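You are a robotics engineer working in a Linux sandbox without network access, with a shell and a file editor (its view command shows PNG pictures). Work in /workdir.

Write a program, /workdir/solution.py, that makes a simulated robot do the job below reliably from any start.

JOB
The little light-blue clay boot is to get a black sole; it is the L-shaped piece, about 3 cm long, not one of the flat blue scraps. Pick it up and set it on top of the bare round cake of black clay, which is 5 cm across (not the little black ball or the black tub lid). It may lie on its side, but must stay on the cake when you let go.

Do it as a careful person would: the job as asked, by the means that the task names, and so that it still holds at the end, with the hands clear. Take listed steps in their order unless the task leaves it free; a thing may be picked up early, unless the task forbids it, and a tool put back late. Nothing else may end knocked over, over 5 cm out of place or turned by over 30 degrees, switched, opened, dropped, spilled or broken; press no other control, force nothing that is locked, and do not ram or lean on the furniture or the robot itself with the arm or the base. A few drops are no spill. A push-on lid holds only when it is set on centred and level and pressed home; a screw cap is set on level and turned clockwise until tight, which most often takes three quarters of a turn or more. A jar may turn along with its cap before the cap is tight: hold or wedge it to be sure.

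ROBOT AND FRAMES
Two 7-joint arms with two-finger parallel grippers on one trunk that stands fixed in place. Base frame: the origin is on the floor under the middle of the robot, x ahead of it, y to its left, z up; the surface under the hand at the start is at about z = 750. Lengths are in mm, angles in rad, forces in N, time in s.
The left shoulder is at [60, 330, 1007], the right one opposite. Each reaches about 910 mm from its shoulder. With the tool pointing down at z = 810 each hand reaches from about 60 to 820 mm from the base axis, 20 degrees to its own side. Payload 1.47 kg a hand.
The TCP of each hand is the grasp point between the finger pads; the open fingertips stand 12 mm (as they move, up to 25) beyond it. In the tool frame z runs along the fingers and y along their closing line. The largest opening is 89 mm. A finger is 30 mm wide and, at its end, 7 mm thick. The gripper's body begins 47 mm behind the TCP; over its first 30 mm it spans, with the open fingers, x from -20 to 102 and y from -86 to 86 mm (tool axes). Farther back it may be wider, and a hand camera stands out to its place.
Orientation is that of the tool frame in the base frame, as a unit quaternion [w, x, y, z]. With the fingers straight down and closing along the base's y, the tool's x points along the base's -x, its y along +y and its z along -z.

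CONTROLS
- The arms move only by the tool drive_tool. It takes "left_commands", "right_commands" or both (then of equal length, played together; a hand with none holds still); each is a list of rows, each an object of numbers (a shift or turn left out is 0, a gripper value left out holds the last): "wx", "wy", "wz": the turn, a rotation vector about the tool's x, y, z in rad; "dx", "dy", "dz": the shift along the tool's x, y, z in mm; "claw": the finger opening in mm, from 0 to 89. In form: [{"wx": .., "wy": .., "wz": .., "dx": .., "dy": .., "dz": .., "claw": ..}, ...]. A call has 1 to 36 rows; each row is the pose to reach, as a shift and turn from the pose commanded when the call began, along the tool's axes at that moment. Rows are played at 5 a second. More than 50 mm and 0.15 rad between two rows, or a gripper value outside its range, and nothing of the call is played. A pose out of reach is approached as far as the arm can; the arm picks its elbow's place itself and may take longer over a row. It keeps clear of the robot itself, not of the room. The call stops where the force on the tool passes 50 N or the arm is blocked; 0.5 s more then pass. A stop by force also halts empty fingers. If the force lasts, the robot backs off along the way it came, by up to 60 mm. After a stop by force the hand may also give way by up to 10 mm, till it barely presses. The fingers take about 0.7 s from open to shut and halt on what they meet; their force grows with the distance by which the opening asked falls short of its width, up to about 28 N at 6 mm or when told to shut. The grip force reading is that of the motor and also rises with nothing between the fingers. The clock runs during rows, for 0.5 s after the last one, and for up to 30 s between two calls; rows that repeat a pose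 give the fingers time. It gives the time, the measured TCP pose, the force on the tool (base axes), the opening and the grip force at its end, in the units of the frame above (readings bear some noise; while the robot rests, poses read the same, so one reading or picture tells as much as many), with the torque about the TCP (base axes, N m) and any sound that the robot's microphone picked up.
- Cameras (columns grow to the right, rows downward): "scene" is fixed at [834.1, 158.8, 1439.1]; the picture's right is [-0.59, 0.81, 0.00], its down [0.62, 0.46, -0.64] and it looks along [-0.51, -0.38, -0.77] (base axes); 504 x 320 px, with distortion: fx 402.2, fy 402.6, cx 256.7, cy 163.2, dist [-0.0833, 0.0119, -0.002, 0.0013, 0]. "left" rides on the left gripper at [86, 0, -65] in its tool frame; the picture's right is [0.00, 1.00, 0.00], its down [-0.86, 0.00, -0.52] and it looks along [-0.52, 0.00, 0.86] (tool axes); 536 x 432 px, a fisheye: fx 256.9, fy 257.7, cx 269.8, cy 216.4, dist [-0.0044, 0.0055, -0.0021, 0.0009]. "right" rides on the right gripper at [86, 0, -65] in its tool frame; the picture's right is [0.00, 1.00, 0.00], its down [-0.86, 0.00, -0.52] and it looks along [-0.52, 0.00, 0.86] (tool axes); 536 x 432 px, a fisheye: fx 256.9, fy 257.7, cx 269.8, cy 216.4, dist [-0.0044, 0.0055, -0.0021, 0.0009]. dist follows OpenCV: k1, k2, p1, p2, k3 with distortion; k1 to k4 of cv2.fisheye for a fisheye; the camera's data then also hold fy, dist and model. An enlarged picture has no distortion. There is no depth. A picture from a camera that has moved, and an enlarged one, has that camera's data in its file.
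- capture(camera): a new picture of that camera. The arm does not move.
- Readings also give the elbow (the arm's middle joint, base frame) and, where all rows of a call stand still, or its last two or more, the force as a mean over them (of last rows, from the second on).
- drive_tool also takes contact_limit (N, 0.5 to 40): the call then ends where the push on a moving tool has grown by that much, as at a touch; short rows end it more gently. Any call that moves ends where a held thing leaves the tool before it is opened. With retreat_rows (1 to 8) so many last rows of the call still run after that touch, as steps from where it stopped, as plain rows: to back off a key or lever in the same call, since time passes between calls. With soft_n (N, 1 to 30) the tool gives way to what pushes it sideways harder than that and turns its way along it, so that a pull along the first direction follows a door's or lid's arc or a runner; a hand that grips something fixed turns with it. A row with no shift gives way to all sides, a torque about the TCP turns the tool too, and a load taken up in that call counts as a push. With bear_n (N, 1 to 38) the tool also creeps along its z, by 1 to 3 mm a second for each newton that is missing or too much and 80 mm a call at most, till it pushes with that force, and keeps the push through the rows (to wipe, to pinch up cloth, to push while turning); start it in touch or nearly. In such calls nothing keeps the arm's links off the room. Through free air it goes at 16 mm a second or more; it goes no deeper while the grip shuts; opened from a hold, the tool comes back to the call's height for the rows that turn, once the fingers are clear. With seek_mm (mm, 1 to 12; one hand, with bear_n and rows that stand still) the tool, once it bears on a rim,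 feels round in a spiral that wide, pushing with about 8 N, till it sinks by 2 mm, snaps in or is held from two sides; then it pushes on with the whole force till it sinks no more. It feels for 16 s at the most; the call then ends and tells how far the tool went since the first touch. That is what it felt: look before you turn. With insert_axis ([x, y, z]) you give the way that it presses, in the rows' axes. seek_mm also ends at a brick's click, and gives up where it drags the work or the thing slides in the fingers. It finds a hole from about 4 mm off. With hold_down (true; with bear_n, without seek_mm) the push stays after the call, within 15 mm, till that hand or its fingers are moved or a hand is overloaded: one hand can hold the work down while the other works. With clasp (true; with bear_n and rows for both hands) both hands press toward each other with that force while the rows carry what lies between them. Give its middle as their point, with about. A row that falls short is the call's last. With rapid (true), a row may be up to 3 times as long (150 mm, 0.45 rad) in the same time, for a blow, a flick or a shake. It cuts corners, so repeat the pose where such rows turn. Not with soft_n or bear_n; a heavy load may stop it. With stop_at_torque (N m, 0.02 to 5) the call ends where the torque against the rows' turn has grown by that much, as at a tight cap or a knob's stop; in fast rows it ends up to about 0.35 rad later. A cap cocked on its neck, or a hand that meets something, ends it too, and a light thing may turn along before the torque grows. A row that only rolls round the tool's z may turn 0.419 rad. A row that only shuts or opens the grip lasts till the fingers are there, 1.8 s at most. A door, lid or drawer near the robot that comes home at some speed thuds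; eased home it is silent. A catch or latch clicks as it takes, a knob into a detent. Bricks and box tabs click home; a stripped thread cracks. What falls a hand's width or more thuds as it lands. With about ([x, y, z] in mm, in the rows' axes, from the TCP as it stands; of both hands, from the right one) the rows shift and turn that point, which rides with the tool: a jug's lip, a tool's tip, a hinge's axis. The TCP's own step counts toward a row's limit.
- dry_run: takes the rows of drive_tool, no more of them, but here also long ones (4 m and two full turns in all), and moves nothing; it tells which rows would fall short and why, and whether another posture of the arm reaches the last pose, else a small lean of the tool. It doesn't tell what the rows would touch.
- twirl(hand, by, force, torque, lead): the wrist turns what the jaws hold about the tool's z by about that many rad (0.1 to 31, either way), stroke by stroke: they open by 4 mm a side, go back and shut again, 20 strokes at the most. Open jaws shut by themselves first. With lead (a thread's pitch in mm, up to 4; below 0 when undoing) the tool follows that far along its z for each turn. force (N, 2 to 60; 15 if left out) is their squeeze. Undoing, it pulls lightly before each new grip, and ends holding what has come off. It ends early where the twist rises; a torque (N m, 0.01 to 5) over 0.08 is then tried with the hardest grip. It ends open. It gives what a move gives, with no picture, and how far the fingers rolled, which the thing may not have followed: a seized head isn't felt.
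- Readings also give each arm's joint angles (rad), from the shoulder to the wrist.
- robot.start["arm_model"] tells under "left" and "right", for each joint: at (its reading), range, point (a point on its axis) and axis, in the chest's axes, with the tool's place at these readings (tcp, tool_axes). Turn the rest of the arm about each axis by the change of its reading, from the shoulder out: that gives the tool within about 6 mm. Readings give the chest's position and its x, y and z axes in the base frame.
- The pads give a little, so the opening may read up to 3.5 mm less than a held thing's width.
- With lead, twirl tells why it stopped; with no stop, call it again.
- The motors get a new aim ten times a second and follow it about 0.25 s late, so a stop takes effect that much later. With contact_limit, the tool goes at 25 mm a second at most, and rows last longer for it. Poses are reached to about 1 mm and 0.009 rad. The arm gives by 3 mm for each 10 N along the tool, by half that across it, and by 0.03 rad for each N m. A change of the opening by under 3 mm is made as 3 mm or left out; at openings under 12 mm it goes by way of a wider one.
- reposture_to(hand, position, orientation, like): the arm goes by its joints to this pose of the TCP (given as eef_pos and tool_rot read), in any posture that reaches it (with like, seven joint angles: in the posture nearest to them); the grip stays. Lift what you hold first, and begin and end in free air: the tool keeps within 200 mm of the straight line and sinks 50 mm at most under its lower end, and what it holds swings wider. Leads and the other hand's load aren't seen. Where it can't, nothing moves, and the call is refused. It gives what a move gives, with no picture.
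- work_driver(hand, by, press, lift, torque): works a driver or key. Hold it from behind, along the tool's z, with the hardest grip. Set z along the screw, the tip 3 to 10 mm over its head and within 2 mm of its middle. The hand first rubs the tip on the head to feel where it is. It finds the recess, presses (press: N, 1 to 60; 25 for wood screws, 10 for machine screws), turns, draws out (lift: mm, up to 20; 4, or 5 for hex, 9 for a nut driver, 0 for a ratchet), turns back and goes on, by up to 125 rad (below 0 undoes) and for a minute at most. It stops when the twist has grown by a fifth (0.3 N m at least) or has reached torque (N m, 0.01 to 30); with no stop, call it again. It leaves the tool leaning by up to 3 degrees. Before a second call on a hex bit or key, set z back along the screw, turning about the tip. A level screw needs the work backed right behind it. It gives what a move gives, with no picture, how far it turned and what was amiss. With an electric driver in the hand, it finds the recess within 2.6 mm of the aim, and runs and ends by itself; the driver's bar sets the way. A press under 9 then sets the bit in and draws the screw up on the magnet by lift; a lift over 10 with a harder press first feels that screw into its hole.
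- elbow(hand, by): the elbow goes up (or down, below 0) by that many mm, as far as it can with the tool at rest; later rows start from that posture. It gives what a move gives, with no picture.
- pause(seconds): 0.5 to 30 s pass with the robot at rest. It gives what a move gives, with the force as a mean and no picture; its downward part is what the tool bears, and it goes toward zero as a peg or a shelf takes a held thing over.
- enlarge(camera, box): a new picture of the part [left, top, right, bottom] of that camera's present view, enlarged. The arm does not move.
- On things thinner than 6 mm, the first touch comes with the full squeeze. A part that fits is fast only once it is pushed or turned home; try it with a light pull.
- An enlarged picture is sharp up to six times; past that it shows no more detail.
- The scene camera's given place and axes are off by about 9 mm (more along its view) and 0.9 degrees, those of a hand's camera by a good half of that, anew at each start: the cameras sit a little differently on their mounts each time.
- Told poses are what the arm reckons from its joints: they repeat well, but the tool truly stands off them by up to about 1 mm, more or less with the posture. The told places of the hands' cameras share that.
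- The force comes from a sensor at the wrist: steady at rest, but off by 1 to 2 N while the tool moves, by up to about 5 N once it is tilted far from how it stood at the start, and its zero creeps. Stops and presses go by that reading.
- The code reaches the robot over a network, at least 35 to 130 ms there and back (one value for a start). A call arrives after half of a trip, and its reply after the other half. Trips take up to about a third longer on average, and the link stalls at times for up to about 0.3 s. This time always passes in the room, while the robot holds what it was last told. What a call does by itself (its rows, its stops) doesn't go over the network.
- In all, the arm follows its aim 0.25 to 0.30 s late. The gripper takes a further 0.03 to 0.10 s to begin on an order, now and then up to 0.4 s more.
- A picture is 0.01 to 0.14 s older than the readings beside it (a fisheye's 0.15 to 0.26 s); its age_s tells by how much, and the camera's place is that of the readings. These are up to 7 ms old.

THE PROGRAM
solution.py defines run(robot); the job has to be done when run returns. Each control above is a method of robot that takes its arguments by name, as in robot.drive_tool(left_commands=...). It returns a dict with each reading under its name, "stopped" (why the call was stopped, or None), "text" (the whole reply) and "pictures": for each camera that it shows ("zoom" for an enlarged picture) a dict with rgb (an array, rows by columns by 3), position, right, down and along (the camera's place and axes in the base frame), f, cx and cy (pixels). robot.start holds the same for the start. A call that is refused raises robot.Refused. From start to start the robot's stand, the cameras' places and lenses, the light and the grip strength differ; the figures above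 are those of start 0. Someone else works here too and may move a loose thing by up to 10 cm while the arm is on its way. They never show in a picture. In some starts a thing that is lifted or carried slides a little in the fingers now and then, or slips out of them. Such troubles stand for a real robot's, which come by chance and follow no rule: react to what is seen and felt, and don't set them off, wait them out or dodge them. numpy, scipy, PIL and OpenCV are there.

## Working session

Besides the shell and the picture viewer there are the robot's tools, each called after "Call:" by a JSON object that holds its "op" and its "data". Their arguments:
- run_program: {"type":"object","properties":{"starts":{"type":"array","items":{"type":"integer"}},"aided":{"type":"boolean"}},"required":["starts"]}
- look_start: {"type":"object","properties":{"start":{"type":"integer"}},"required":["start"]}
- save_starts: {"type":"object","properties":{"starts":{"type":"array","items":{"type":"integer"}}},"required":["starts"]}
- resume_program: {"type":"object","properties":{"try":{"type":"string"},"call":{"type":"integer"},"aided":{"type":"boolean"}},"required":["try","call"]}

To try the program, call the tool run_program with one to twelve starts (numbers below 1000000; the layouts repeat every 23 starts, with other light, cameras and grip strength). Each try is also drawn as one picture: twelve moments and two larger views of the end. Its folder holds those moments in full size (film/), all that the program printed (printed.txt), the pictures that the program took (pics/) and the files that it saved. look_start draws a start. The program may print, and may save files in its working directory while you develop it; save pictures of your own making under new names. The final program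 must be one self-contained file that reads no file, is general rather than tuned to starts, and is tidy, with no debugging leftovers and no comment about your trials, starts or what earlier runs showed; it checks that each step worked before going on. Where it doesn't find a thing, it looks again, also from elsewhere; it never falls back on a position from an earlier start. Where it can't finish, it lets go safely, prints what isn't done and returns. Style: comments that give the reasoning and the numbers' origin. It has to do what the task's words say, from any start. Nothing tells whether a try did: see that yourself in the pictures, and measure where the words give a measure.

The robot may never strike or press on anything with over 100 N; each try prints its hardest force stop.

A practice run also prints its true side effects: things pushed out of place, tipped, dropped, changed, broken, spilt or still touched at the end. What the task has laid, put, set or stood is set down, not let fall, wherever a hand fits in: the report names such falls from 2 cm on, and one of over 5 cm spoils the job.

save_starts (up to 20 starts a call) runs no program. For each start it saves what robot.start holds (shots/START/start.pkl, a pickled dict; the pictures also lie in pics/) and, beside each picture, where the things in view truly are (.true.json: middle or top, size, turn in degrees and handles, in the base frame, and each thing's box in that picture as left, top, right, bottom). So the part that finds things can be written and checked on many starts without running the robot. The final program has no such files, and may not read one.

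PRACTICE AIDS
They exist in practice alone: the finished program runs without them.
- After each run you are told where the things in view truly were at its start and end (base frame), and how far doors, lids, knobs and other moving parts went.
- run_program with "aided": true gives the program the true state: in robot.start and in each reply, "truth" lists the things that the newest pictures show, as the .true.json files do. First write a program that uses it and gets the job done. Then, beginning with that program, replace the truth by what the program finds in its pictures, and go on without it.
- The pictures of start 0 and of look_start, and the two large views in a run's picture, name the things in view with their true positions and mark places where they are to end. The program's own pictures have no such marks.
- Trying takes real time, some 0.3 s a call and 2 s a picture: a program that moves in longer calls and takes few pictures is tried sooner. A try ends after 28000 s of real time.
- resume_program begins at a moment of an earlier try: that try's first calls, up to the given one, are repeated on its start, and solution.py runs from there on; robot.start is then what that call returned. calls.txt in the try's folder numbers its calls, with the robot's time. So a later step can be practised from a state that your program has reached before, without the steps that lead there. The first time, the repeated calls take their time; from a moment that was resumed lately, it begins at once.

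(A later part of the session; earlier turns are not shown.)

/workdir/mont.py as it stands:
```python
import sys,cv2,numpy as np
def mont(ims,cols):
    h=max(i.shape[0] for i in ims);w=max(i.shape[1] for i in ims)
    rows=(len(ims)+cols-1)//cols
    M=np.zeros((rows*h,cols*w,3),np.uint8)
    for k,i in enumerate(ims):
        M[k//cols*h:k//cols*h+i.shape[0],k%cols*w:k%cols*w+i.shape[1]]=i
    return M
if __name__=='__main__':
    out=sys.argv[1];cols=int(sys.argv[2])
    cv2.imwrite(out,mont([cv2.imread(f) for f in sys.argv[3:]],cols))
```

View /workdir/v/a.png

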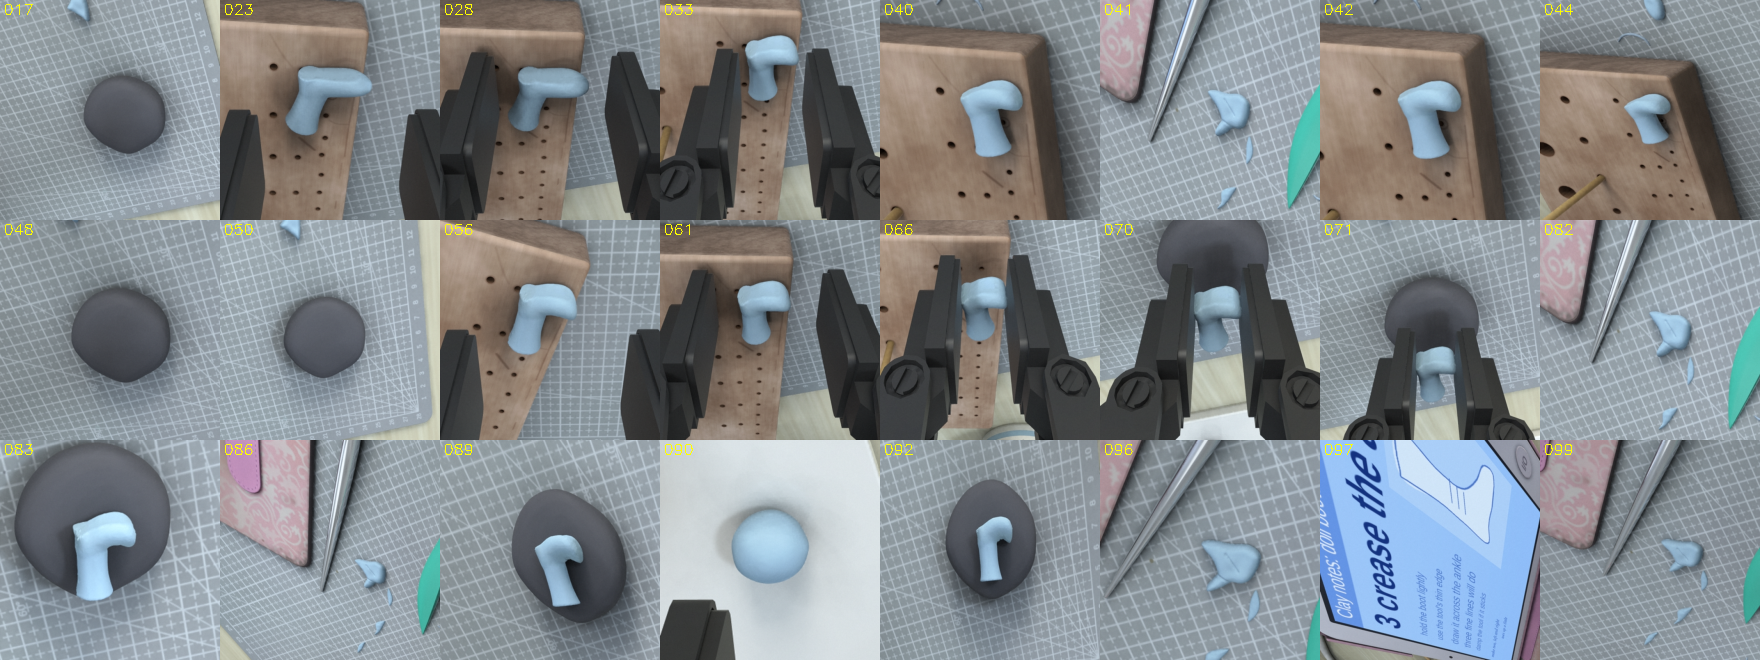

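```bash
cd /workdir && sed -n '24,36p' runs/012_start22/calls.txt | cut -c1-260; ls runs/012_start22/film | head -20
python3 - <<'E'
s=open('main.py').read()
open('solution.py','w').write(s+'''
def trace(*a): pass
def run(robot):
    def T(r): return [(t['centre'],t['top_z']) for t in r.get('truth',[]) if 'boot' in t['name']]
    def z(): return T(robot.enlarge(camera='right',box=[225,215,315,305]))
    print(robot.start.get('right_eef_pos'),robot.start.get('right_opening'),z())
    r=robot.drive_tool(right_commands=[{'claw':22.81}]*4); print(r['clock'],r['right_opening'],r['right_gripper_force'],z())
    for i in range(4):
        r=robot.drive_tool(right_commands=[{'dz':-1.5}]); print(r['clock'],r['right_opening'],r['right_gripper_force'],z())
''')
E
```

```text
24 33.5 s drive_tool
25 35.3 s drive_tool
26 37.3 s drive_tool
27 37.4 s enlarge
28 39.0 s drive_tool
29 41.2 s drive_tool
30 43.0 s drive_tool
31 44.6 s drive_tool
32 44.7 s capture
33 45.1 s enlarge
34 45.2 s enlarge
35 45.4 s enlarge
36 47.1 s drive_tool
00_0s.png
01_12s.png
02_24s.png
03_31s.png
04_43s.png
05_54s.png
06_67s.png
07_81s.png
08_93s.png
09_99s.png
10_112s.png
11_119s.png
```

Call:
{"op": "resume_program", "data": {"try": "runs/012_start22", "call": 24, "aided": true}}

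```text
start 22: the program ran to its end; ended at 39 s after 11 calls; force stops 0; side effects: boot is still touched; picture: runs/013_start22/film.png
truly, at the start (base frame, mm): smooth clay boot middle [663.0, -189.0, 783.0]; black clay lump middle [530.0, -160.0, 764.0]; blue clay ball middle [515.0, 35.0, 769.0]; white work tile middle [545.0, 60.0, 753.0], turned -88.0 degrees; pink clay ball middle [580.0, 95.0, 768.0]; black clay ball middle [588.0, 25.0, 765.0]; lamp head middle [702.0, -390.0, 1115.0], turned to 15.0 degrees (shut 0.0, open 30.0); clear clay roller middle [545.0, 163.0, 762.0], turned -89.0 degrees; blue clay tub lid middle [695.0, 35.0, 792.0], turned -98.0 degrees; clear rolling paddle middle [515.0, 245.0, 767.0], turned -94.0 degrees; blue clay tub middle [695.0, 35.0, 772.0], turned -98.0 degrees; white clay tub lid middle [700.0, 140.0, 792.0], turned -90.0 degrees; tablet next key middle [607.0, -568.0, 852.0], slid to -0.0 (shut 0.0, open 1.0); tablet back key middle [595.0, -556.0, 827.0], slid to -0.0 (shut 0.0, open 1.0); white clay tub middle [700.0, 140.0, 772.0], turned -90.0 degrees; green modelling tool middle [533.0, -328.0, 756.0], turned 37.0 degrees
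truly, at the end (base frame, mm): smooth clay boot middle [664.0, -190.0, 790.0]; black clay lump middle [530.0, -160.0, 764.0]; pink bead stick middle [721.0, -157.0, 796.0], turned -108.0 degrees; clay trimming middle [672.0, -222.0, 753.0], turned -90.0 degrees; oval clay offcut middle [648.0, -236.0, 755.0]; wooden drying board middle [718.0, -144.0, 765.0], turned -108.0 degrees; clay trimming middle [602.0, -251.0, 753.0], turned -90.0 degrees; beige bead stick middle [736.0, -111.0, 796.0], turned -108.0 degrees; beige clay bead middle [735.0, -112.0, 837.0], turned -108.0 degrees; clay trimming middle [652.0, -282.0, 754.0], turned -90.0 degrees; clay trimming middle [586.0, -248.0, 753.0], turned -90.0 degrees; clay trimming middle [624.0, -292.0, 754.0], turned -90.0 degrees; grey craft mat middle [615.0, -299.0, 751.0], turned -90.0 degrees; clay trimming middle [568.0, -277.0, 753.0], turned -90.0 degrees; pointed clay offcut middle [535.0, -229.0, 755.0]; clay trimming middle [600.0, -309.0, 753.0], turned -90.0 degrees
truly, parts that move: lamp head turns from 0 (shut) to 30 (open) degrees: 15 at the start, 15 to 15 on the way, 15 at the end; tablet next key slides from 0 (shut) to 1 (open) mm: -0 at the start, -0 to -0 on the way, -0 at the end; tablet back key slides from 0 (shut) to 1 (open) mm: -0 at the start, -0 to -0 on the way, -0 at the end; tablet power key slides from 0 (shut) to 1 (open) mm: -0 at the start, -0 to -0 on the way, -0 at the end; tablet holder turns from 0 (shut) to -45 (open) degrees: 0.1 at the start, 0.1 to 0.1 on the way, 0.1 at the end; kitchen scale tare button slides from 0 (shut) to 2 (open) mm: -0 at the start, -0 to -0 on the way, -0 at the end
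[662.2, -186.9, 803.9] 40.0 [([663.0, -189.0, 783.0], 789.0)]
35.2 22.9 0.2 [([664.0, -190.0, 783.0], 789.0)]
36.0 22.9 0.1 [([664.0, -190.0, 784.0], 791.0)]
36.9 22.9 0.4 [([664.0, -190.0, 787.0], 793.0)]
37.7 22.9 0.6 [([664.0, -190.0, 788.0], 794.0)]
38.6 22.9 0.1 [([664.0, -190.0, 790.0], 796.0)]
```

```bash
cd /workdir && python3 - <<'E'
s=open('main.py').read()
open('solution.py','w').write(s+'''
def trace(*a): pass
def run(robot):
    def T(r): return [(t['centre'],t['top_z']) for t in r.get('truth',[]) if 'boot' in t['name']]
    def z(): return T(robot.enlarge(camera='right',box=[225,215,315,305]))
    print(robot.start.get('right_eef_pos'),robot.start.get('right_opening'),z())
    r=robot.drive_tool(right_commands=[{'dz':-2.4*k} for k in (1,2,3,4,5,5,5)]); print(r['clock'],r['right_opening'],r['right_gripper_force'],z())
''')
E
```

```text
(no output)
```

Call:
{"op": "resume_program", "data": {"try": "runs/012_start22", "call": 25, "aided": true}}

```text
start 22: the program ran to its end; ended at 37 s after 3 calls; force stops 0; side effects: none; picture: runs/014_start22/film.png
truly, at the start (base frame, mm): smooth clay boot middle [663.0, -189.0, 783.0]; black clay lump middle [530.0, -160.0, 764.0]; blue clay ball middle [515.0, 35.0, 769.0]; white work tile middle [545.0, 60.0, 753.0], turned -88.0 degrees; pink clay ball middle [580.0, 95.0, 768.0]; black clay ball middle [588.0, 25.0, 765.0]; lamp head middle [702.0, -390.0, 1115.0], turned to 15.0 degrees (shut 0.0, open 30.0); clear clay roller middle [545.0, 163.0, 762.0], turned -89.0 degrees; blue clay tub lid middle [695.0, 35.0, 792.0], turned -98.0 degrees; clear rolling paddle middle [515.0, 245.0, 767.0], turned -94.0 degrees; blue clay tub middle [695.0, 35.0, 772.0], turned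 -98.0 degrees; white clay tub lid middle [700.0, 140.0, 792.0], turned -90.0 degrees; tablet next key middle [607.0, -568.0, 852.0], slid to -0.0 (shut 0.0, open 1.0); tablet back key middle [595.0, -556.0, 827.0], slid to -0.0 (shut 0.0, open 1.0); white clay tub middle [700.0, 140.0, 772.0], turned -90.0 degrees; green modelling tool middle [533.0, -328.0, 756.0], turned 37.0 degrees
truly, at the end (base frame, mm): smooth clay boot middle [662.0, -191.0, 784.0]; black clay lump middle [530.0, -160.0, 764.0]; pink bead stick middle [721.0, -157.0, 796.0], turned -108.0 degrees; pink clay bead middle [720.0, -157.0, 837.0], turned -108.0 degrees; clay trimming middle [672.0, -222.0, 753.0], turned -90.0 degrees; oval clay offcut middle [648.0, -236.0, 755.0]; wooden drying board middle [718.0, -144.0, 765.0], turned -108.0 degrees; beige clay bead middle [735.0, -112.0, 837.0], turned -108.0 degrees; clay trimming middle [602.0, -251.0, 753.0], turned -90.0 degrees; beige bead stick middle [736.0, -111.0, 796.0], turned -108.0 degrees; clay trimming middle [652.0, -282.0, 754.0], turned -90.0 degrees; clay trimming middle [586.0, -248.0, 753.0], turned -90.0 degrees; clay trimming middle [624.0, -292.0, 754.0], turned -90.0 degrees; grey craft mat middle [615.0, -299.0, 751.0], turned -90.0 degrees; clay trimming middle [568.0, -277.0, 753.0], turned -90.0 degrees; pointed clay offcut middle [535.0, -229.0, 755.0]
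truly, parts that move: lamp head turns from 0 (shut) to 30 (open) degrees: 15 at the start, 15 to 15 on the way, 15 at the end; tablet next key slides from 0 (shut) to 1 (open) mm: -0 at the start, -0 to -0 on the way, -0 at the end; tablet back key slides from 0 (shut) to 1 (open) mm: -0 at the start, -0 to -0 on the way, -0 at the end
[662.2, -186.9, 803.9] 23.2 [([662.0, -191.0, 784.0], 790.0)]
37.4 23.2 0.0 [([662.0, -191.0, 784.0], 790.0)]
```

```bash
cd /workdir && python3 - <<'E'
import glob,cv2
from mont import mont
fs=sorted(glob.glob('runs/013_start22/pics/*_zoom.png'))[-6:]; fs=fs[:2]+fs[-1:]+sorted(glob.glob('runs/014_start22/pics/*_zoom.png'))[-2:]
print(fs)
cv2.imwrite('v/a.png',mont([cv2.resize(cv2.imread(f),(340,340),interpolation=cv2.INTER_AREA) for f in fs],5))
E
```

```text
['runs/013_start22/pics/031_zoom.png', 'runs/013_start22/pics/033_zoom.png', 'runs/013_start22/pics/042_zoom.png', 'runs/014_start22/pics/033_zoom.png', 'runs/014_start22/pics/036_zoom.png']
```

View /workdir/v/a.png

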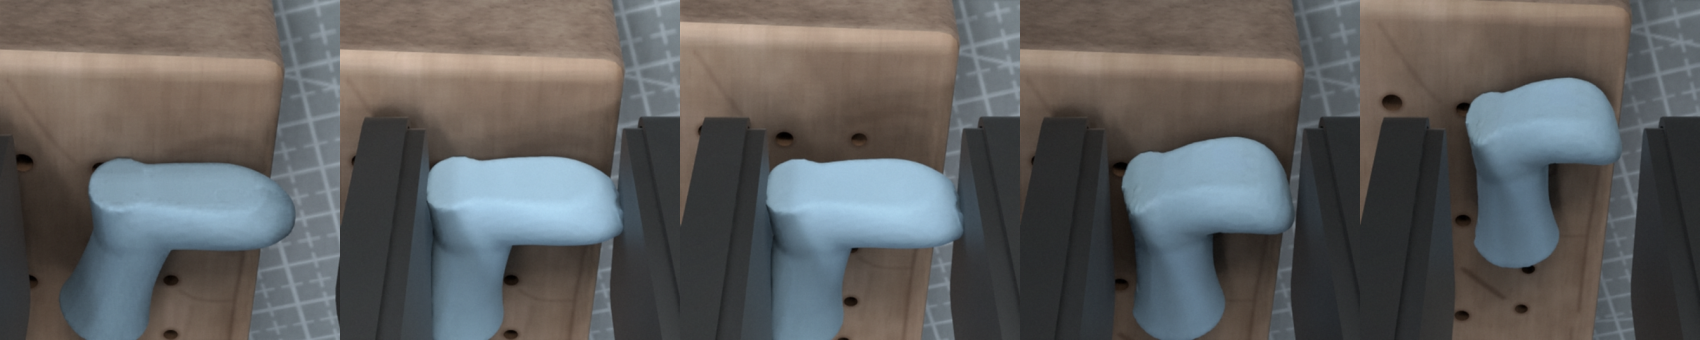

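```bash
cd /workdir; python3 - <<'E'
s=open('main.py').read()
open('solution.py','w').write(s+'''
def trace(*a): pass
def run(robot):
    def L(r):
        t=[t for t in r['truth'] if 'boot' in t['name']][0]; c=np.array(t['corners']); return round(float(np.ptp(c[:,:2]@[-.96,.27])),1)
    robot.enlarge(camera='right',box=[225,215,315,305])
    for name,seq in (('steps',[36.4,33,29.6,26.2,22.8,22.8,22.8]),('direct',[22.8]*4)):
        out=[]
        for i in range(30):
            r=robot.drive_tool(right_commands=[{'claw':c} for c in seq]); o=r['right_opening']; t=r['clock']
            r=robot.drive_tool(right_commands=[{'claw':40}]*2); out.append(f"{o}/{L(r)}")
        print(name,t,*out)
        robot.enlarge(camera='right',box=[225,215,315,305])
''')
E
```

```text
(no output)
```

Call:
{"op": "resume_program", "data": {"try": "runs/012_start22", "call": 24, "aided": true}}

```text
start 22: the program ran to its end; ended at 220 s after 123 calls; force stops 0; side effects: none; picture: runs/015_start22/film.png
truly, at the start (base frame, mm): smooth clay boot middle [663.0, -189.0, 783.0]; black clay lump middle [530.0, -160.0, 764.0]; blue clay ball middle [515.0, 35.0, 769.0]; white work tile middle [545.0, 60.0, 753.0], turned -88.0 degrees; pink clay ball middle [580.0, 95.0, 768.0]; black clay ball middle [588.0, 25.0, 765.0]; lamp head middle [702.0, -390.0, 1115.0], turned to 15.0 degrees (shut 0.0, open 30.0); clear clay roller middle [545.0, 163.0, 762.0], turned -89.0 degrees; blue clay tub lid middle [695.0, 35.0, 792.0], turned -98.0 degrees; clear rolling paddle middle [515.0, 245.0, 767.0], turned -94.0 degrees; blue clay tub middle [695.0, 35.0, 772.0], turned -98.0 degrees; white clay tub lid middle [700.0, 140.0, 792.0], turned -90.0 degrees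; tablet next key middle [607.0, -568.0, 852.0], slid to -0.0 (shut 0.0, open 1.0); tablet back key middle [595.0, -556.0, 827.0], slid to -0.0 (shut 0.0, open 1.0); white clay tub middle [700.0, 140.0, 772.0], turned -90.0 degrees; green modelling tool middle [533.0, -328.0, 756.0], turned 37.0 degrees
truly, at the end (base frame, mm): smooth clay boot middle [663.0, -190.0, 783.0]; black clay lump middle [530.0, -160.0, 764.0]; clay trimming middle [672.0, -222.0, 753.0], turned -90.0 degrees; pink bead stick middle [721.0, -157.0, 796.0], turned -108.0 degrees; oval clay offcut middle [648.0, -236.0, 755.0]; pink clay bead middle [720.0, -157.0, 837.0], turned -108.0 degrees; wooden drying board middle [718.0, -144.0, 765.0], turned -108.0 degrees; clay trimming middle [602.0, -251.0, 753.0], turned -90.0 degrees; beige bead stick middle [736.0, -111.0, 796.0], turned -108.0 degrees; clay trimming middle [652.0, -282.0, 754.0], turned -90.0 degrees; beige clay bead middle [735.0, -112.0, 837.0], turned -108.0 degrees; clay trimming middle [586.0, -248.0, 753.0], turned -90.0 degrees; clay trimming middle [624.0, -292.0, 754.0], turned -90.0 degrees; grey craft mat middle [615.0, -299.0, 751.0], turned -90.0 degrees; clay trimming middle [568.0, -277.0, 753.0], turned -90.0 degrees; pointed clay offcut middle [535.0, -229.0, 755.0]
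truly, parts that move: lamp head turns from 0 (shut) to 30 (open) degrees: 15 at the start, 15 to 15 on the way, 15 at the end; tablet next key slides from 0 (shut) to 1 (open) mm: -0 at the start, -0 to -0 on the way, -0 at the end; tablet back key slides from 0 (shut) to 1 (open) mm: -0 at the start, -0 to -0 on the way, -0 at the end
steps 133.6 21.6/21.5 22.3/21.9 22.3/21.9 22.9/22.5 22.9/22.5 23.2/22.5 22.3/22.5 22.3/22.5 22.9/22.5 22.3/21.9 23.2/22.2 22.9/22.2 22.9/21.6 23.2/22.2 22.3/21.6 22.3/21.9 22.3/21.9 22.3/21.6 22.3/21.6 23.2/21.6 22.9/21.6 22.9/21.6 22.9/21.6 22.3/21.6 22.9/21.6 22.9/21.6 22.9/21.6 22.3/21.6 22.9/21.6 22.3/21.6
direct 218.8 22.3/21.6 22.3/21.6 22.3/21.6 22.3/21.6 22.3/21.6 22.3/21.6 22.3/21.6 22.9/21.6 22.9/21.6 22.9/21.6 22.9/21.6 22.9/21.6 22.9/21.6 22.9/21.6 22.9/21.6 22.9/21.6 22.9/21.6 22.9/21.6 22.9/21.6 22.9/21.6 22.9/21.6 22.9/21.6 22.9/21.6 22.9/21.6 22.9/21.6 22.9/21.6 22.9/21.6 23.2/21.6 23.2/21.6 23.2/21.6
```

```bash
cd /workdir && ls && python3 - <<'E'
s=open('main.py').read()
open('solution.py','w').write(s+'''
def trace(*a): pass
def run(robot):
    r=robot.drive_tool(right_commands=[{'claw':22.81}]*4)
    t=[t for t in r['truth'] if 'boot' in t['name']][0]; c=np.array(t['corners'])
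    print(r['clock'],r['right_opening'],r['right_gripper_force'],t['centre'],round(float(np.ptp(c[:,:2]@[-.96,.27])),1))
''')
E
```

```text
build.sh
cal.py
data.py
dev1.py
dev_a.py
dev_head.py
ed.py
hooks.py
lg.py
lib.py
main.py
mont.py
mot.py
per.py
pics
runs
shots
solution.py
start0
summ.py
t1.py
t2.py
t3.py
t4.py
t5.py
t6.py
t7.py
v
zm.py
```

Call:
{"op": "resume_program", "data": {"try": "runs/012_start22", "call": 24, "aided": true}}

```text
start 22: the program ran to its end; ended at 35 s after 1 calls; force stops 0; side effects: none; picture: runs/016_start22/film.png
truly, at the start (base frame, mm): smooth clay boot middle [663.0, -189.0, 783.0]; black clay lump middle [530.0, -160.0, 764.0]; blue clay ball middle [515.0, 35.0, 769.0]; white work tile middle [545.0, 60.0, 753.0], turned -88.0 degrees; pink clay ball middle [580.0, 95.0, 768.0]; black clay ball middle [588.0, 25.0, 765.0]; lamp head middle [702.0, -390.0, 1115.0], turned to 15.0 degrees (shut 0.0, open 30.0); clear clay roller middle [545.0, 163.0, 762.0], turned -89.0 degrees; blue clay tub lid middle [695.0, 35.0, 792.0], turned -98.0 degrees; clear rolling paddle middle [515.0, 245.0, 767.0], turned -94.0 degrees; blue clay tub middle [695.0, 35.0, 772.0], turned -98.0 degrees; white clay tub lid middle [700.0, 140.0, 792.0], turned -90.0 degrees; tablet next key middle [607.0, -568.0, 852.0], slid to -0.0 (shut 0.0, open 1.0); tablet back key middle [595.0, -556.0, 827.0], slid to -0.0 (shut 0.0, open 1.0); white clay tub middle [700.0, 140.0, 772.0], turned -90.0 degrees; green modelling tool middle [533.0, -328.0, 756.0], turned 37.0 degrees
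truly, at the end (base frame, mm): smooth clay boot middle [662.0, -191.0, 784.0]; black clay lump middle [530.0, -160.0, 764.0]; clay trimming middle [672.0, -222.0, 753.0], turned -90.0 degrees; pink bead stick middle [721.0, -157.0, 796.0], turned -108.0 degrees; oval clay offcut middle [648.0, -236.0, 755.0]; pink clay bead middle [720.0, -157.0, 837.0], turned -108.0 degrees; wooden drying board middle [718.0, -144.0, 765.0], turned -108.0 degrees; clay trimming middle [602.0, -251.0, 753.0], turned -90.0 degrees; beige bead stick middle [736.0, -111.0, 796.0], turned -108.0 degrees; clay trimming middle [652.0, -282.0, 754.0], turned -90.0 degrees; beige clay bead middle [735.0, -112.0, 837.0], turned -108.0 degrees; clay trimming middle [586.0, -248.0, 753.0], turned -90.0 degrees; clay trimming middle [624.0, -292.0, 754.0], turned -90.0 degrees; grey craft mat middle [615.0, -299.0, 751.0], turned -90.0 degrees; clay trimming middle [568.0, -277.0, 753.0], turned -90.0 degrees; pointed clay offcut middle [535.0, -229.0, 755.0]
truly, parts that move: lamp head turns from 0 (shut) to 30 (open) degrees: 15 at the start, 15 to 15 on the way, 15 at the end; tablet next key slides from 0 (shut) to 1 (open) mm: -0 at the start, -0 to -0 on the way, -0 at the end; tablet back key slides from 0 (shut) to 1 (open) mm: -0 at the start, -0 to -0 on the way, -0 at the end
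35.3 23.2 0.0 [662.0, -191.0, 784.0] 18.8
```

```bash
cd /workdir && cat main.py
```

```text
"""Set the little blue clay boot on the cake of black clay, with the right hand.

Both things are found by laying simple solid models over their outlines in the hand
camera's pictures. The clay is too soft to show in the grip force, so every step is
checked by sight; heights are felt with a light touch.

Lengths are in mm and angles in degrees.
"""
from dataclasses import dataclass
from typing import Callable

import cv2
import numpy as np
from scipy.ndimage import map_coordinates
from scipy.optimize import minimize
from scipy.spatial.transform import Rotation

UP = np.array([0.0, 0.0, 1.0])
BENCH = 750.0
LOOK_HEIGHT = BENCH + 200
HIGH_REACH = 550.0
STATIONS = [(-170, 76), (-40, 76), (-300, 76), (-170, 140)]
STEREO_BASE = 90.0
OPEN = 40.0
SQUEEZE = 2.3
LIFT = 12.0
TRIES = 6
GRIP_TURN = 0.0
GRIP_AT = -4.0


class Setback(Exception):
    """A step did not work; the message says which."""


def tip_reach(opening):
    return float(np.interp(opening, [12, 24, 34, 44, 70, 89], [25.9, 25.8, 24.4, 23.8, 20.4, 12]))


def fingers_down(yaw):
    return Rotation.from_euler("z", yaw, degrees=True).as_matrix() @ np.diag([-1.0, 1.0, -1.0])


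class View:
    def __init__(self, picture, hand, hidden=()):
        self.rgb = picture["rgb"]
        self.origin = np.array(picture["position"]) + hand.tool @ hand.mount_error
        self.axes = np.array([picture[k] for k in ("right", "down", "along")], float)
        self.focal = np.array([picture["f"], picture.get("fy", picture["f"])])
        self.centre = np.array([picture["cx"], picture["cy"]])
        self.fisheye = picture.get("model") == "fisheye"
        self.hidden = self.cover(hidden)
        self.clear = 1 - (self.hidden | self.cover(hand.fingers()))

    def cover(self, bodies):
        mask = np.zeros(self.rgb.shape[:2], np.uint8)
        for body in bodies:
            pixels = np.clip(self.project(body.reshape(-1, 3)), -1e4, 1e4).astype(np.int32)
            cv2.fillConvexPoly(mask, cv2.convexHull(pixels), 1)
        return mask

    def project(self, points):
        q = (points - self.origin) @ self.axes.T
        if self.fisheye:
            r = np.maximum(np.linalg.norm(q[..., :2], axis=-1, keepdims=True), 1e-9)
            return self.centre + self.focal * q[..., :2] * np.arctan2(r, q[..., 2:]) / r
        return self.centre + self.focal * q[..., :2] / q[..., 2:]

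    def ray(self, pixel):
        q = (np.asarray(pixel) - self.centre) / self.focal
        r = max(np.linalg.norm(q), 1e-9)
        angle = r if self.fisheye else np.arctan(r)
        return np.r_[q / r * np.sin(angle), np.cos(angle)] @ self.axes

    def at_height(self, pixel, z):
        ray = self.ray(pixel)
        return self.origin + ray * (z - self.origin[2]) / min(ray[2], -1e-3)

    def pixel_size(self, pixel, z):
        here = self.ray(pixel)
        right, down = (self.ray(pixel + step) - here for step in np.eye(2))
        distance = np.linalg.norm(self.at_height(pixel, z) - self.origin)
        return distance * np.sqrt(np.linalg.norm(np.cross(right, down)))

    def sample(self, image, points):
        pixels = self.project(points)
        return map_coordinates(image, [pixels[..., 1], pixels[..., 0]], order=1, mode="nearest")


class Patch:
    BORDER = 50

    def __init__(self, view, mask):
        self.view, self.mask = view, mask.astype(np.float32)
        self.centre = np.argwhere(mask).mean(0)[::-1]
        self.scale = min(2.0, np.sqrt(4000 / mask.sum()))
        small, hidden = (
            np.pad(cv2.resize(image, None, fx=self.scale, fy=self.scale, interpolation=cv2.INTER_AREA), self.BORDER)
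            for image in (self.mask, view.hidden.astype(np.float32)))
        left, top, width, height = cv2.boundingRect((small > 0).astype(np.uint8))
        window = np.s_[top - self.BORDER:top + height + self.BORDER, left - self.BORDER:left + width + self.BORDER]
        self.small, self.hidden = small[window].copy(), hidden[window].copy()
        self.corner = np.array([left, top]) - 2 * self.BORDER
        self.area = self.small.sum()

    def overlap(self, rings):
        pixels = (self.view.project(rings) + 0.5) * self.scale - 0.5 - self.corner
        pixels = np.clip(pixels * 16, -1e5, 1e5).astype(np.int32)
        drawn = np.zeros(self.small.shape, np.uint8)
        for k in range(len(rings) - 1):
            cv2.fillConvexPoly(drawn, cv2.convexHull(pixels[k:k + 2].reshape(-1, 2)), 1, shift=4)
        count = cv2.countNonZero(drawn)
        common, excused = (cv2.mean(image, drawn)[0] * count for image in (self.small, self.hidden))
        return common / (count - excused + self.area - common)


def blueness(rgb):
    return np.log((rgb[..., 2] + 8) / (rgb[..., 0] + 8))


def smooth_darkness(rgb):
    light = np.log(rgb.mean(2) + 8)
    return -light - 3 * cv2.morphologyEx(light, cv2.MORPH_GRADIENT, np.ones((3, 3), np.uint8))


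def stack(*slices):
    angle = np.linspace(0, 2 * np.pi, 20, endpoint=False)
    return np.array([np.c_[x + a * np.cos(angle), b * np.sin(angle), np.full(len(angle), z)]
                     for z, x, a, b in slices])


@dataclass
class Kind:
    name: str
    rings: np.ndarray
    attitudes: list
    colour: Callable
    contrast: float
    narrowest: float
    areas: tuple
    radius: float


BOOT = Kind(
    "boot",
    stack((-11.5, -0.6, 11.0, 4.6), (-9.0, 0.3, 12.5, 5.4), (-7.0, 0.2, 11.8, 5.2), (-3.5, -5.2, 6.2, 4.5),
          (-1.0, -6.5, 4.7, 4.6), (4.0, -7.8, 4.9, 4.8), (11.3, -8.9, 5.8, 5.8)),
    [(yaw, 0, roll) for yaw in range(0, 360, 15) for roll in (90, -90, 0)],
    blueness, contrast=0.07, narrowest=1, areas=(130, 750), radius=35)
TOE, HEEL = np.array([12.8, 0, -8.5]), np.array([-12.0, 0, -9.5])
CAKE = Kind(
    "cake",
    stack((-11, 0, 19, 19), (-7, 0, 24, 24), (0, 0, 25, 25), (6, 0, 22, 22), (11, 0, 12, 12)),
    [(0, 0, 0)],
    smooth_darkness, contrast=0.16, narrowest=6, areas=(600, 3000), radius=52)


class Thing:
    def __init__(self, kind, pose, patches=()):
        self.kind, self.pose, self.patches = kind, np.array(pose, float), patches
        self.centre = self.pose[:3]
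        self.axes = Rotation.from_euler("ZYX", self.pose[3:], degrees=True).as_matrix()
        self.rings = self.point(kind.rings)
        self.bottom, self.top = self.rings[..., 2].min(), self.rings[..., 2].max()
        self.match = np.mean([patch.overlap(self.rings) for patch in patches]) if patches else 0.0

    def point(self, own):
        return self.centre + own @ self.axes.T


def patches_of(kind, view, z):
    values = kind.colour(cv2.GaussianBlur(view.rgb.astype(np.float32), (0, 0), 0.7 if view.fisheye else 1.5))
    width = int(kind.narrowest / view.pixel_size(np.array(values.shape[::-1]) / 2, z)) | 1
    values = cv2.morphologyEx(values, cv2.MORPH_OPEN, cv2.getStructuringElement(cv2.MORPH_ELLIPSE, (width, width)))
    shown = values[view.clear > 0]
    if not shown.size:
        return []
    levels = np.arange(shown.max(), np.percentile(shown, 20) - kind.contrast, -kind.contrast / 2)
    layers = [cv2.connectedComponentsWithStats((values > level) * view.clear)[1:] for level in levels]
    found = []
    for (inner, boxes, _), (middle, sizes, centres), (outer, outer_sizes, _) in zip(layers, layers[1:], layers[2:]):
        for i in np.flatnonzero(boxes[1:, 4] >= 40) + 1:
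            left, top, width, _, count = boxes[i]
            seed = top, left + np.argmax(inner[top, left:left + width] == i)
            growth, j = outer_sizes[outer[seed], 4] / count, middle[seed]
            if growth < 1.5 and sizes[j, 4] < shown.size / 2:
                if kind.areas[0] < sizes[j, 4] * view.pixel_size(centres[j], z) ** 2 < kind.areas[1]:
                    found.append((growth, middle == j))
    masks = []
    for _, mask in sorted(found, key=lambda entry: entry[0]):
        if all((mask & other).sum() < 0.7 * (mask | other).sum() for other in masks):
            masks.append(mask)
    return [Patch(view, mask) for mask in masks]


def crossing(patches):
    across = [np.eye(3) - np.outer(ray, ray) for ray in (p.view.ray(p.centre) for p in patches)]
    return np.linalg.solve(sum(across), sum(a @ p.view.origin for a, p in zip(across, patches)))


def refine(thing, patches, free):
    steps = np.diag([2.0, 2, 2, 8, 8, 8])[free]

    def cost(amounts):
        moved = Thing(thing.kind, thing.pose + amounts @ steps, patches)
        return -moved.match + 2e-5 * np.sum((moved.pose - thing.pose)[4:] ** 2)

    simplex = np.vstack([np.zeros(len(free)), np.eye(len(free))])
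    result = minimize(cost, simplex[0], method="Nelder-Mead",
                      options={"initial_simplex": simplex, "maxfev": 70 * len(free), "xatol": 0.03, "fatol": 1e-3})
    return Thing(thing.kind, thing.pose + result.x @ steps, patches)


def best(things):
    return max(things, key=lambda thing: thing.match, default=None)


def fit(kind, patches, z=None):
    middle = crossing(patches) if z is None else patches[0].view.at_height(patches[0].centre, z)
    guesses = []
    for attitude in kind.attitudes:
        offset = Thing(kind, [0, 0, 0, *attitude]).rings.mean((0, 1))
        guesses.append(Thing(kind, [*(middle - offset), *attitude], patches))
    guesses.sort(key=lambda thing: -thing.match)
    free = [0, 1] + [2] * (z is None) + [3, 4, 5] * (len(guesses) > 1)
    return best(refine(guess, patches, free) for guess in guesses[:3])


class Hand:
    def __init__(self, robot, side):
        self.robot, self.side = robot, side
        self.yaw = 0.0
        self.mount_error = np.zeros(3)
        self.note(robot.start)
        self.camera = robot.start["pictures"][side]
        self.mount = {key: self.tool.T @ self.camera[key] for key in ("right", "down", "along")}
        self.mount["position"] = self.tool.T @ (self.camera["position"] - self.tcp)

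    def note(self, reply):
        self.tcp = np.array(reply[f"{self.side}_eef_pos"], float)
        self.tool = Rotation.from_quat(np.roll(reply[f"{self.side}_tool_rot"], -1)).as_matrix()
        self.opening = reply[f"{self.side}_opening"]
        yaw = np.degrees(np.arctan2(-self.tool[0, 1], self.tool[1, 1]))
        self.yaw += (yaw - self.yaw + 180) % 360 - 180
        return reply

    @property
    def tips(self):
        return self.tcp[2] - tip_reach(self.opening)

    def fingers(self):
        gap, tip = self.opening / 2, tip_reach(self.opening)
        corners = np.array([[x, gap + y, tip - back]
                            for back, half, thick in ((0, 16, 8.5), (25, 18, 20), (65, 22, 50))
                            for x in (-half, half) for y in (-0.5, thick)])
        return [self.tcp + (corners * [1, side, 1]) @ self.tool.T for side in (-1, 1)]

    def drive(self, rows, **options):
        return self.note(self.robot.drive_tool(**{f"{self.side}_commands": rows}, **options))

    def row(self, pose):
        shift = self.tool.T @ (pose[:3] - self.tcp)
        turn = Rotation.from_matrix(self.tool.T @ fingers_down(pose[3])).as_rotvec()
        return dict(zip(("dx", "dy", "dz", "wx", "wy", "wz"), np.r_[shift, turn].tolist()))

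    def move(self, position, yaw=None, step=30.0, **options):
        start, goal = np.r_[self.tcp, self.yaw], np.r_[position, self.yaw if yaw is None else yaw]
        count = int(max(np.linalg.norm((goal - start)[:3]) / step, abs(goal - start)[3] / 7.5)) + 1
        path = np.linspace(start, goal, count + 1)[1:]
        per_call = 34 if abs(goal - start)[3] < 160 else 20
        for first in range(0, count, per_call):
            rows = [self.row(pose) for pose in path[first:first + per_call]]
            if self.drive(rows + rows[-1:] * 2, **options)["stopped"]:
                return False
        return np.abs(np.r_[self.tcp, self.yaw] - goal).max() < 3

    def go(self, position, yaw=None, **options):
        if not self.move(position, yaw, **options):
            raise Setback(f"the {self.side} hand did not get to {np.round(position)}")

    def grip(self, opening):
        self.drive([{"claw": float(opening)}] * 4)

    def look(self, hidden=()):
        return View(self.robot.capture(camera=self.side)["pictures"][self.side], self, hidden)

    def zoom(self, point, radius, hidden=()):
        camera = {**self.camera, **{key: self.tool @ value for key, value in self.mount.items()}}
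        camera["position"] = camera["position"] + self.tcp
        wide = View(camera, self)
        centre = wide.project(point)
        limit = np.array(wide.clear.shape[::-1])
        half = np.clip(radius / wide.pixel_size(centre, point[2]), 20, 150)
        centre = np.clip(centre, half, limit - half)
        box = [int(v) for v in (*(centre - half), *(centre + half))]
        return View(self.robot.enlarge(camera=self.side, box=box)["pictures"]["zoom"], self, hidden)


def calibrate(hand):
    gap, tip = hand.opening / 2, tip_reach(hand.opening) - 2
    view = hand.zoom(hand.tcp + hand.tool @ [10, 0, tip - 3], 38)
    light = np.log(cv2.GaussianBlur(view.rgb.astype(np.float32).mean(2), (0, 0), 1.0) + 8)
    edges = []
    for s in (-1, 1):
        edges += [[15, s * (gap + t), tip, 0, 0, 1.6] for t in np.linspace(2.5, 6.3, 8)]
        edges += [[15, s * (gap + 7), tip - t, 0, s, 0] for t in np.linspace(1, 9, 5)]
        edges += [[t, s * gap, tip - 1, 0, -s, 0] for t in np.linspace(-8, 12, 5)]
    points, outward = (part @ hand.tool.T for part in np.hsplit(np.array(edges), 2))
    error = np.zeros(3)
    for step, count, width in ((1.0, 13, 0.8), (0.3, 5, 0.3), (0.1, 5, 0.2)):
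        line = np.arange(-count, count + 1) * step
        errors = error + np.stack(np.meshgrid(line, line, 2 * line), -1).reshape(-1, 3) @ view.axes
        seen = hand.tcp + points - errors[:, None]
        contrast = view.sample(light, seen + width * outward) - view.sample(light, seen - width * outward)
        scores = np.tanh(contrast / 0.5).mean(1)
        error = errors[scores.argmax()]
    trace("calib", hand.tool.T @ error, scores.max())
    if scores.max() < 0.4:
        return False
    hand.mount_error = hand.mount_error + hand.tool.T @ error
    return True


def get_ready(robot):
    left, hand = Hand(robot, "left"), Hand(robot, "right")
    left.go([400, 260, max(left.tcp[2], BENCH + 300)])
    y, yaw = STATIONS[0]
    hand.note(robot.reposture_to(
        hand="right", position=[HIGH_REACH - STEREO_BASE, y, LOOK_HEIGHT],
        orientation=np.roll(Rotation.from_matrix(fingers_down(yaw)).as_quat(), 1).tolist(),
        like=[0.26, 0.1, 0, 1.9, 0, 1.1, 2.2]))
    hand.grip(OPEN)
    for y, yaw in STATIONS:
        hand.go([HIGH_REACH - STEREO_BASE, y, LOOK_HEIGHT], yaw)
        if calibrate(hand):
            return hand
    raise Setback("the hand camera does not show the fingertips clearly")


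def look_at(hand, kind, point, hidden=()):
    view = hand.zoom(point, kind.radius, hidden)
    return best(fit(kind, [patch], point[2]) for patch in patches_of(kind, view, point[2]))


def spot(hand, kind, z, hidden=()):
    rough = [fit(kind, [patch], z) for patch in patches_of(kind, hand.look(hidden), z)]
    found = []
    for guess in sorted(rough, key=lambda thing: -thing.match)[:3]:
        if guess.match > 0.6 and not any(thing.match > 0.87 for thing in found):
            found += filter(None, [look_at(hand, kind, guess.centre, hidden)])
    trace("spot", kind.name, [round(t.match, 2) for t in rough], [round(t.match, 2) for t in found])
    return best(found)


def locate(hand, kind, hidden=()):
    z = BENCH + 20
    found = []
    for y, yaw in STATIONS:
        first_x, second_x = sorted([HIGH_REACH - STEREO_BASE, HIGH_REACH], key=lambda x: abs(x - hand.tcp[0]))
        hand.go([first_x, y, LOOK_HEIGHT], yaw)
        guess = spot(hand, kind, z, hidden)
        if guess is None:
            continue
        hand.go([second_x, y, LOOK_HEIGHT], yaw)
        view = hand.zoom(guess.centre, kind.radius + 10, hidden)
        thing = best(fit(kind, [guess.patches[0], patch]) for patch in patches_of(kind, view, z))
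        trace("stereo", thing)
        if thing and thing.match > 0.75 and BENCH - 5 < thing.bottom < BENCH + 40:
            found.append(thing)
            if thing.match > 0.85:
                break
    if not found:
        raise Setback(f"the {kind.name} was not found")
    return best(found)


def rests_on(boot, cake):
    return np.linalg.norm((boot.rings.mean((0, 1)) - cake.centre)[:2]) < 16 and abs(boot.bottom - cake.top) < 9


def edge_beyond(patch, point, way, sideways):
    along = np.arange(-6, 6, 0.1)
    probes = point + np.linspace(-1.5, 1.5, 5)[:, None, None] * sideways + along[:, None] * way
    inside = (patch.view.sample(patch.mask, probes) > 0.5).any(0)
    return point + way * along[inside].max(initial=-6)


def pick(hand, boot):
    def grasp(boot):
        way = boot.axes @ Rotation.from_euler("y", GRIP_TURN, degrees=True).apply([1, 0, 0])
        yaw = (np.degrees(np.arctan2(way[1], way[0])) - 90 - 30) % 180 + 30
        return boot.point(np.array([0, 0, GRIP_AT])), yaw

    point, yaw = grasp(boot)
    hover = boot.top + 18 + tip_reach(OPEN)
    hand.go(hand.tcp, yaw)
    hand.go([min(point[0], HIGH_REACH), point[1], hover + 25])
    hand.go([*point[:2], hover], contact_limit=5)
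    near = look_at(hand, BOOT, boot.centre)
    trace("hover", near)
    if near is None or near.match < 0.7 or np.linalg.norm(near.centre - boot.centre) > 8:
        raise Setback("the boot was no longer where it had been seen")
    point, yaw = grasp(near)
    hand.go([*point[:2], hover], yaw)
    floor = near.bottom + tip_reach(hand.opening)
    touched = not hand.move([*point[:2], floor - 9], step=1.5, contact_limit=2)
    trace("touch", touched, hand.tips, near.bottom)
    if hand.tips > near.bottom + 8:
        raise Setback("a finger landed on something beside the boot")
    support = hand.tips if touched else near.bottom
    hand.go([*point[:2], support + tip_reach(OPEN) + 2])

    near = look_at(hand, BOOT, np.r_[near.centre[:2], support + near.centre[2] - near.bottom])
    trace("straddle", near)
    if near is None or near.match < 0.7 or np.linalg.norm((grasp(near)[0] - hand.tcp)[:2]) > 9:
        raise Setback("the boot was not between the fingers")
    way = hand.tool[:, 1] * np.sign(hand.tool[:, 1] @ near.axes[:, 0])
    toe = edge_beyond(near.patches[0], near.point(TOE), way, near.axes[:, 2])
    heel = edge_beyond(near.patches[0], near.point(HEEL), -way, near.axes[:, 2])
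    length = (toe - heel) @ way
    trace("length", length, ((toe + heel) / 2 - hand.tcp) @ way, hand.yaw)
    point = grasp(near)[0]
    point += way * (((toe + heel) / 2 - point) @ way)
    hand.go([*point[:2], hand.tcp[2]], step=3)
    hand.grip(length - SQUEEZE)
    hand.go(hand.tcp + LIFT * UP, step=3)
    lifted = near.rings + LIFT * UP
    seen = patches_of(BOOT, hand.zoom(near.centre + LIFT * UP, BOOT.radius), near.centre[2] + LIFT)
    trace("lift", hand.opening, [(round(p.overlap(lifted), 2), round(p.overlap(near.rings), 2)) for p in seen])
    if not any(patch.overlap(lifted) > max(0.3, patch.overlap(near.rings)) for patch in seen):
        raise Setback("the boot did not come up with the fingers")
    return (lifted - hand.tcp) @ hand.tool


def place(hand, held, cake):
    def boot():
        return hand.tcp + held @ hand.tool.T

    def over(cake):
        return np.r_[(hand.tcp + cake.centre - boot().mean((0, 1)))[:2], hand.tcp[2]]

    hand.go(hand.tcp + UP * max(0, cake.top + LIFT - hand.tips), step=3)
    for _ in range(4):
        hand.go(over(cake), step=12, contact_limit=5)
        middle = boot().mean((0, 1))
        seen = patches_of(BOOT, hand.zoom(middle, BOOT.radius), middle[2])
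        trace("carried", [round(p.overlap(boot()), 2) for p in seen])
        if not any(patch.overlap(boot()) > 0.25 for patch in seen):
            raise Setback("the boot slipped out of the fingers")
        near = look_at(hand, CAKE, cake.centre, [np.vstack(hand.fingers()), boot()])
        trace("cake", near)
        if near is None or near.match < 0.75:
            raise Setback("the cake was no longer where it had been seen")
        cake = near
        if np.linalg.norm(over(cake) - hand.tcp) < 4:
            break
    hand.go(over(cake))
    touched = not hand.move(hand.tcp + UP * (cake.top - 9 - hand.tips), step=0.7, contact_limit=1)
    trace("set", touched, hand.tips, cake.top)
    hand.go(hand.tcp + 2 * UP, step=1)


def withdraw(hand):
    hand.grip(OPEN)
    hand.move(hand.tcp + 30 * UP, step=6)
    hand.move([min(hand.tcp[0], HIGH_REACH), hand.tcp[1], hand.tcp[2] + 25])


def run(robot):
    hand = get_ready(robot)
    for attempt in range(TRIES):
        boot = locate(hand, BOOT)
        cake = locate(hand, CAKE, [boot.rings])
        if rests_on(boot, cake):
            print("Done: the boot lies on the cake.")
            return
        try:
            place(hand, pick(hand, boot), cake)
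        except Setback as setback:
            print(f"Trying again: {setback}.")
        withdraw(hand)
```

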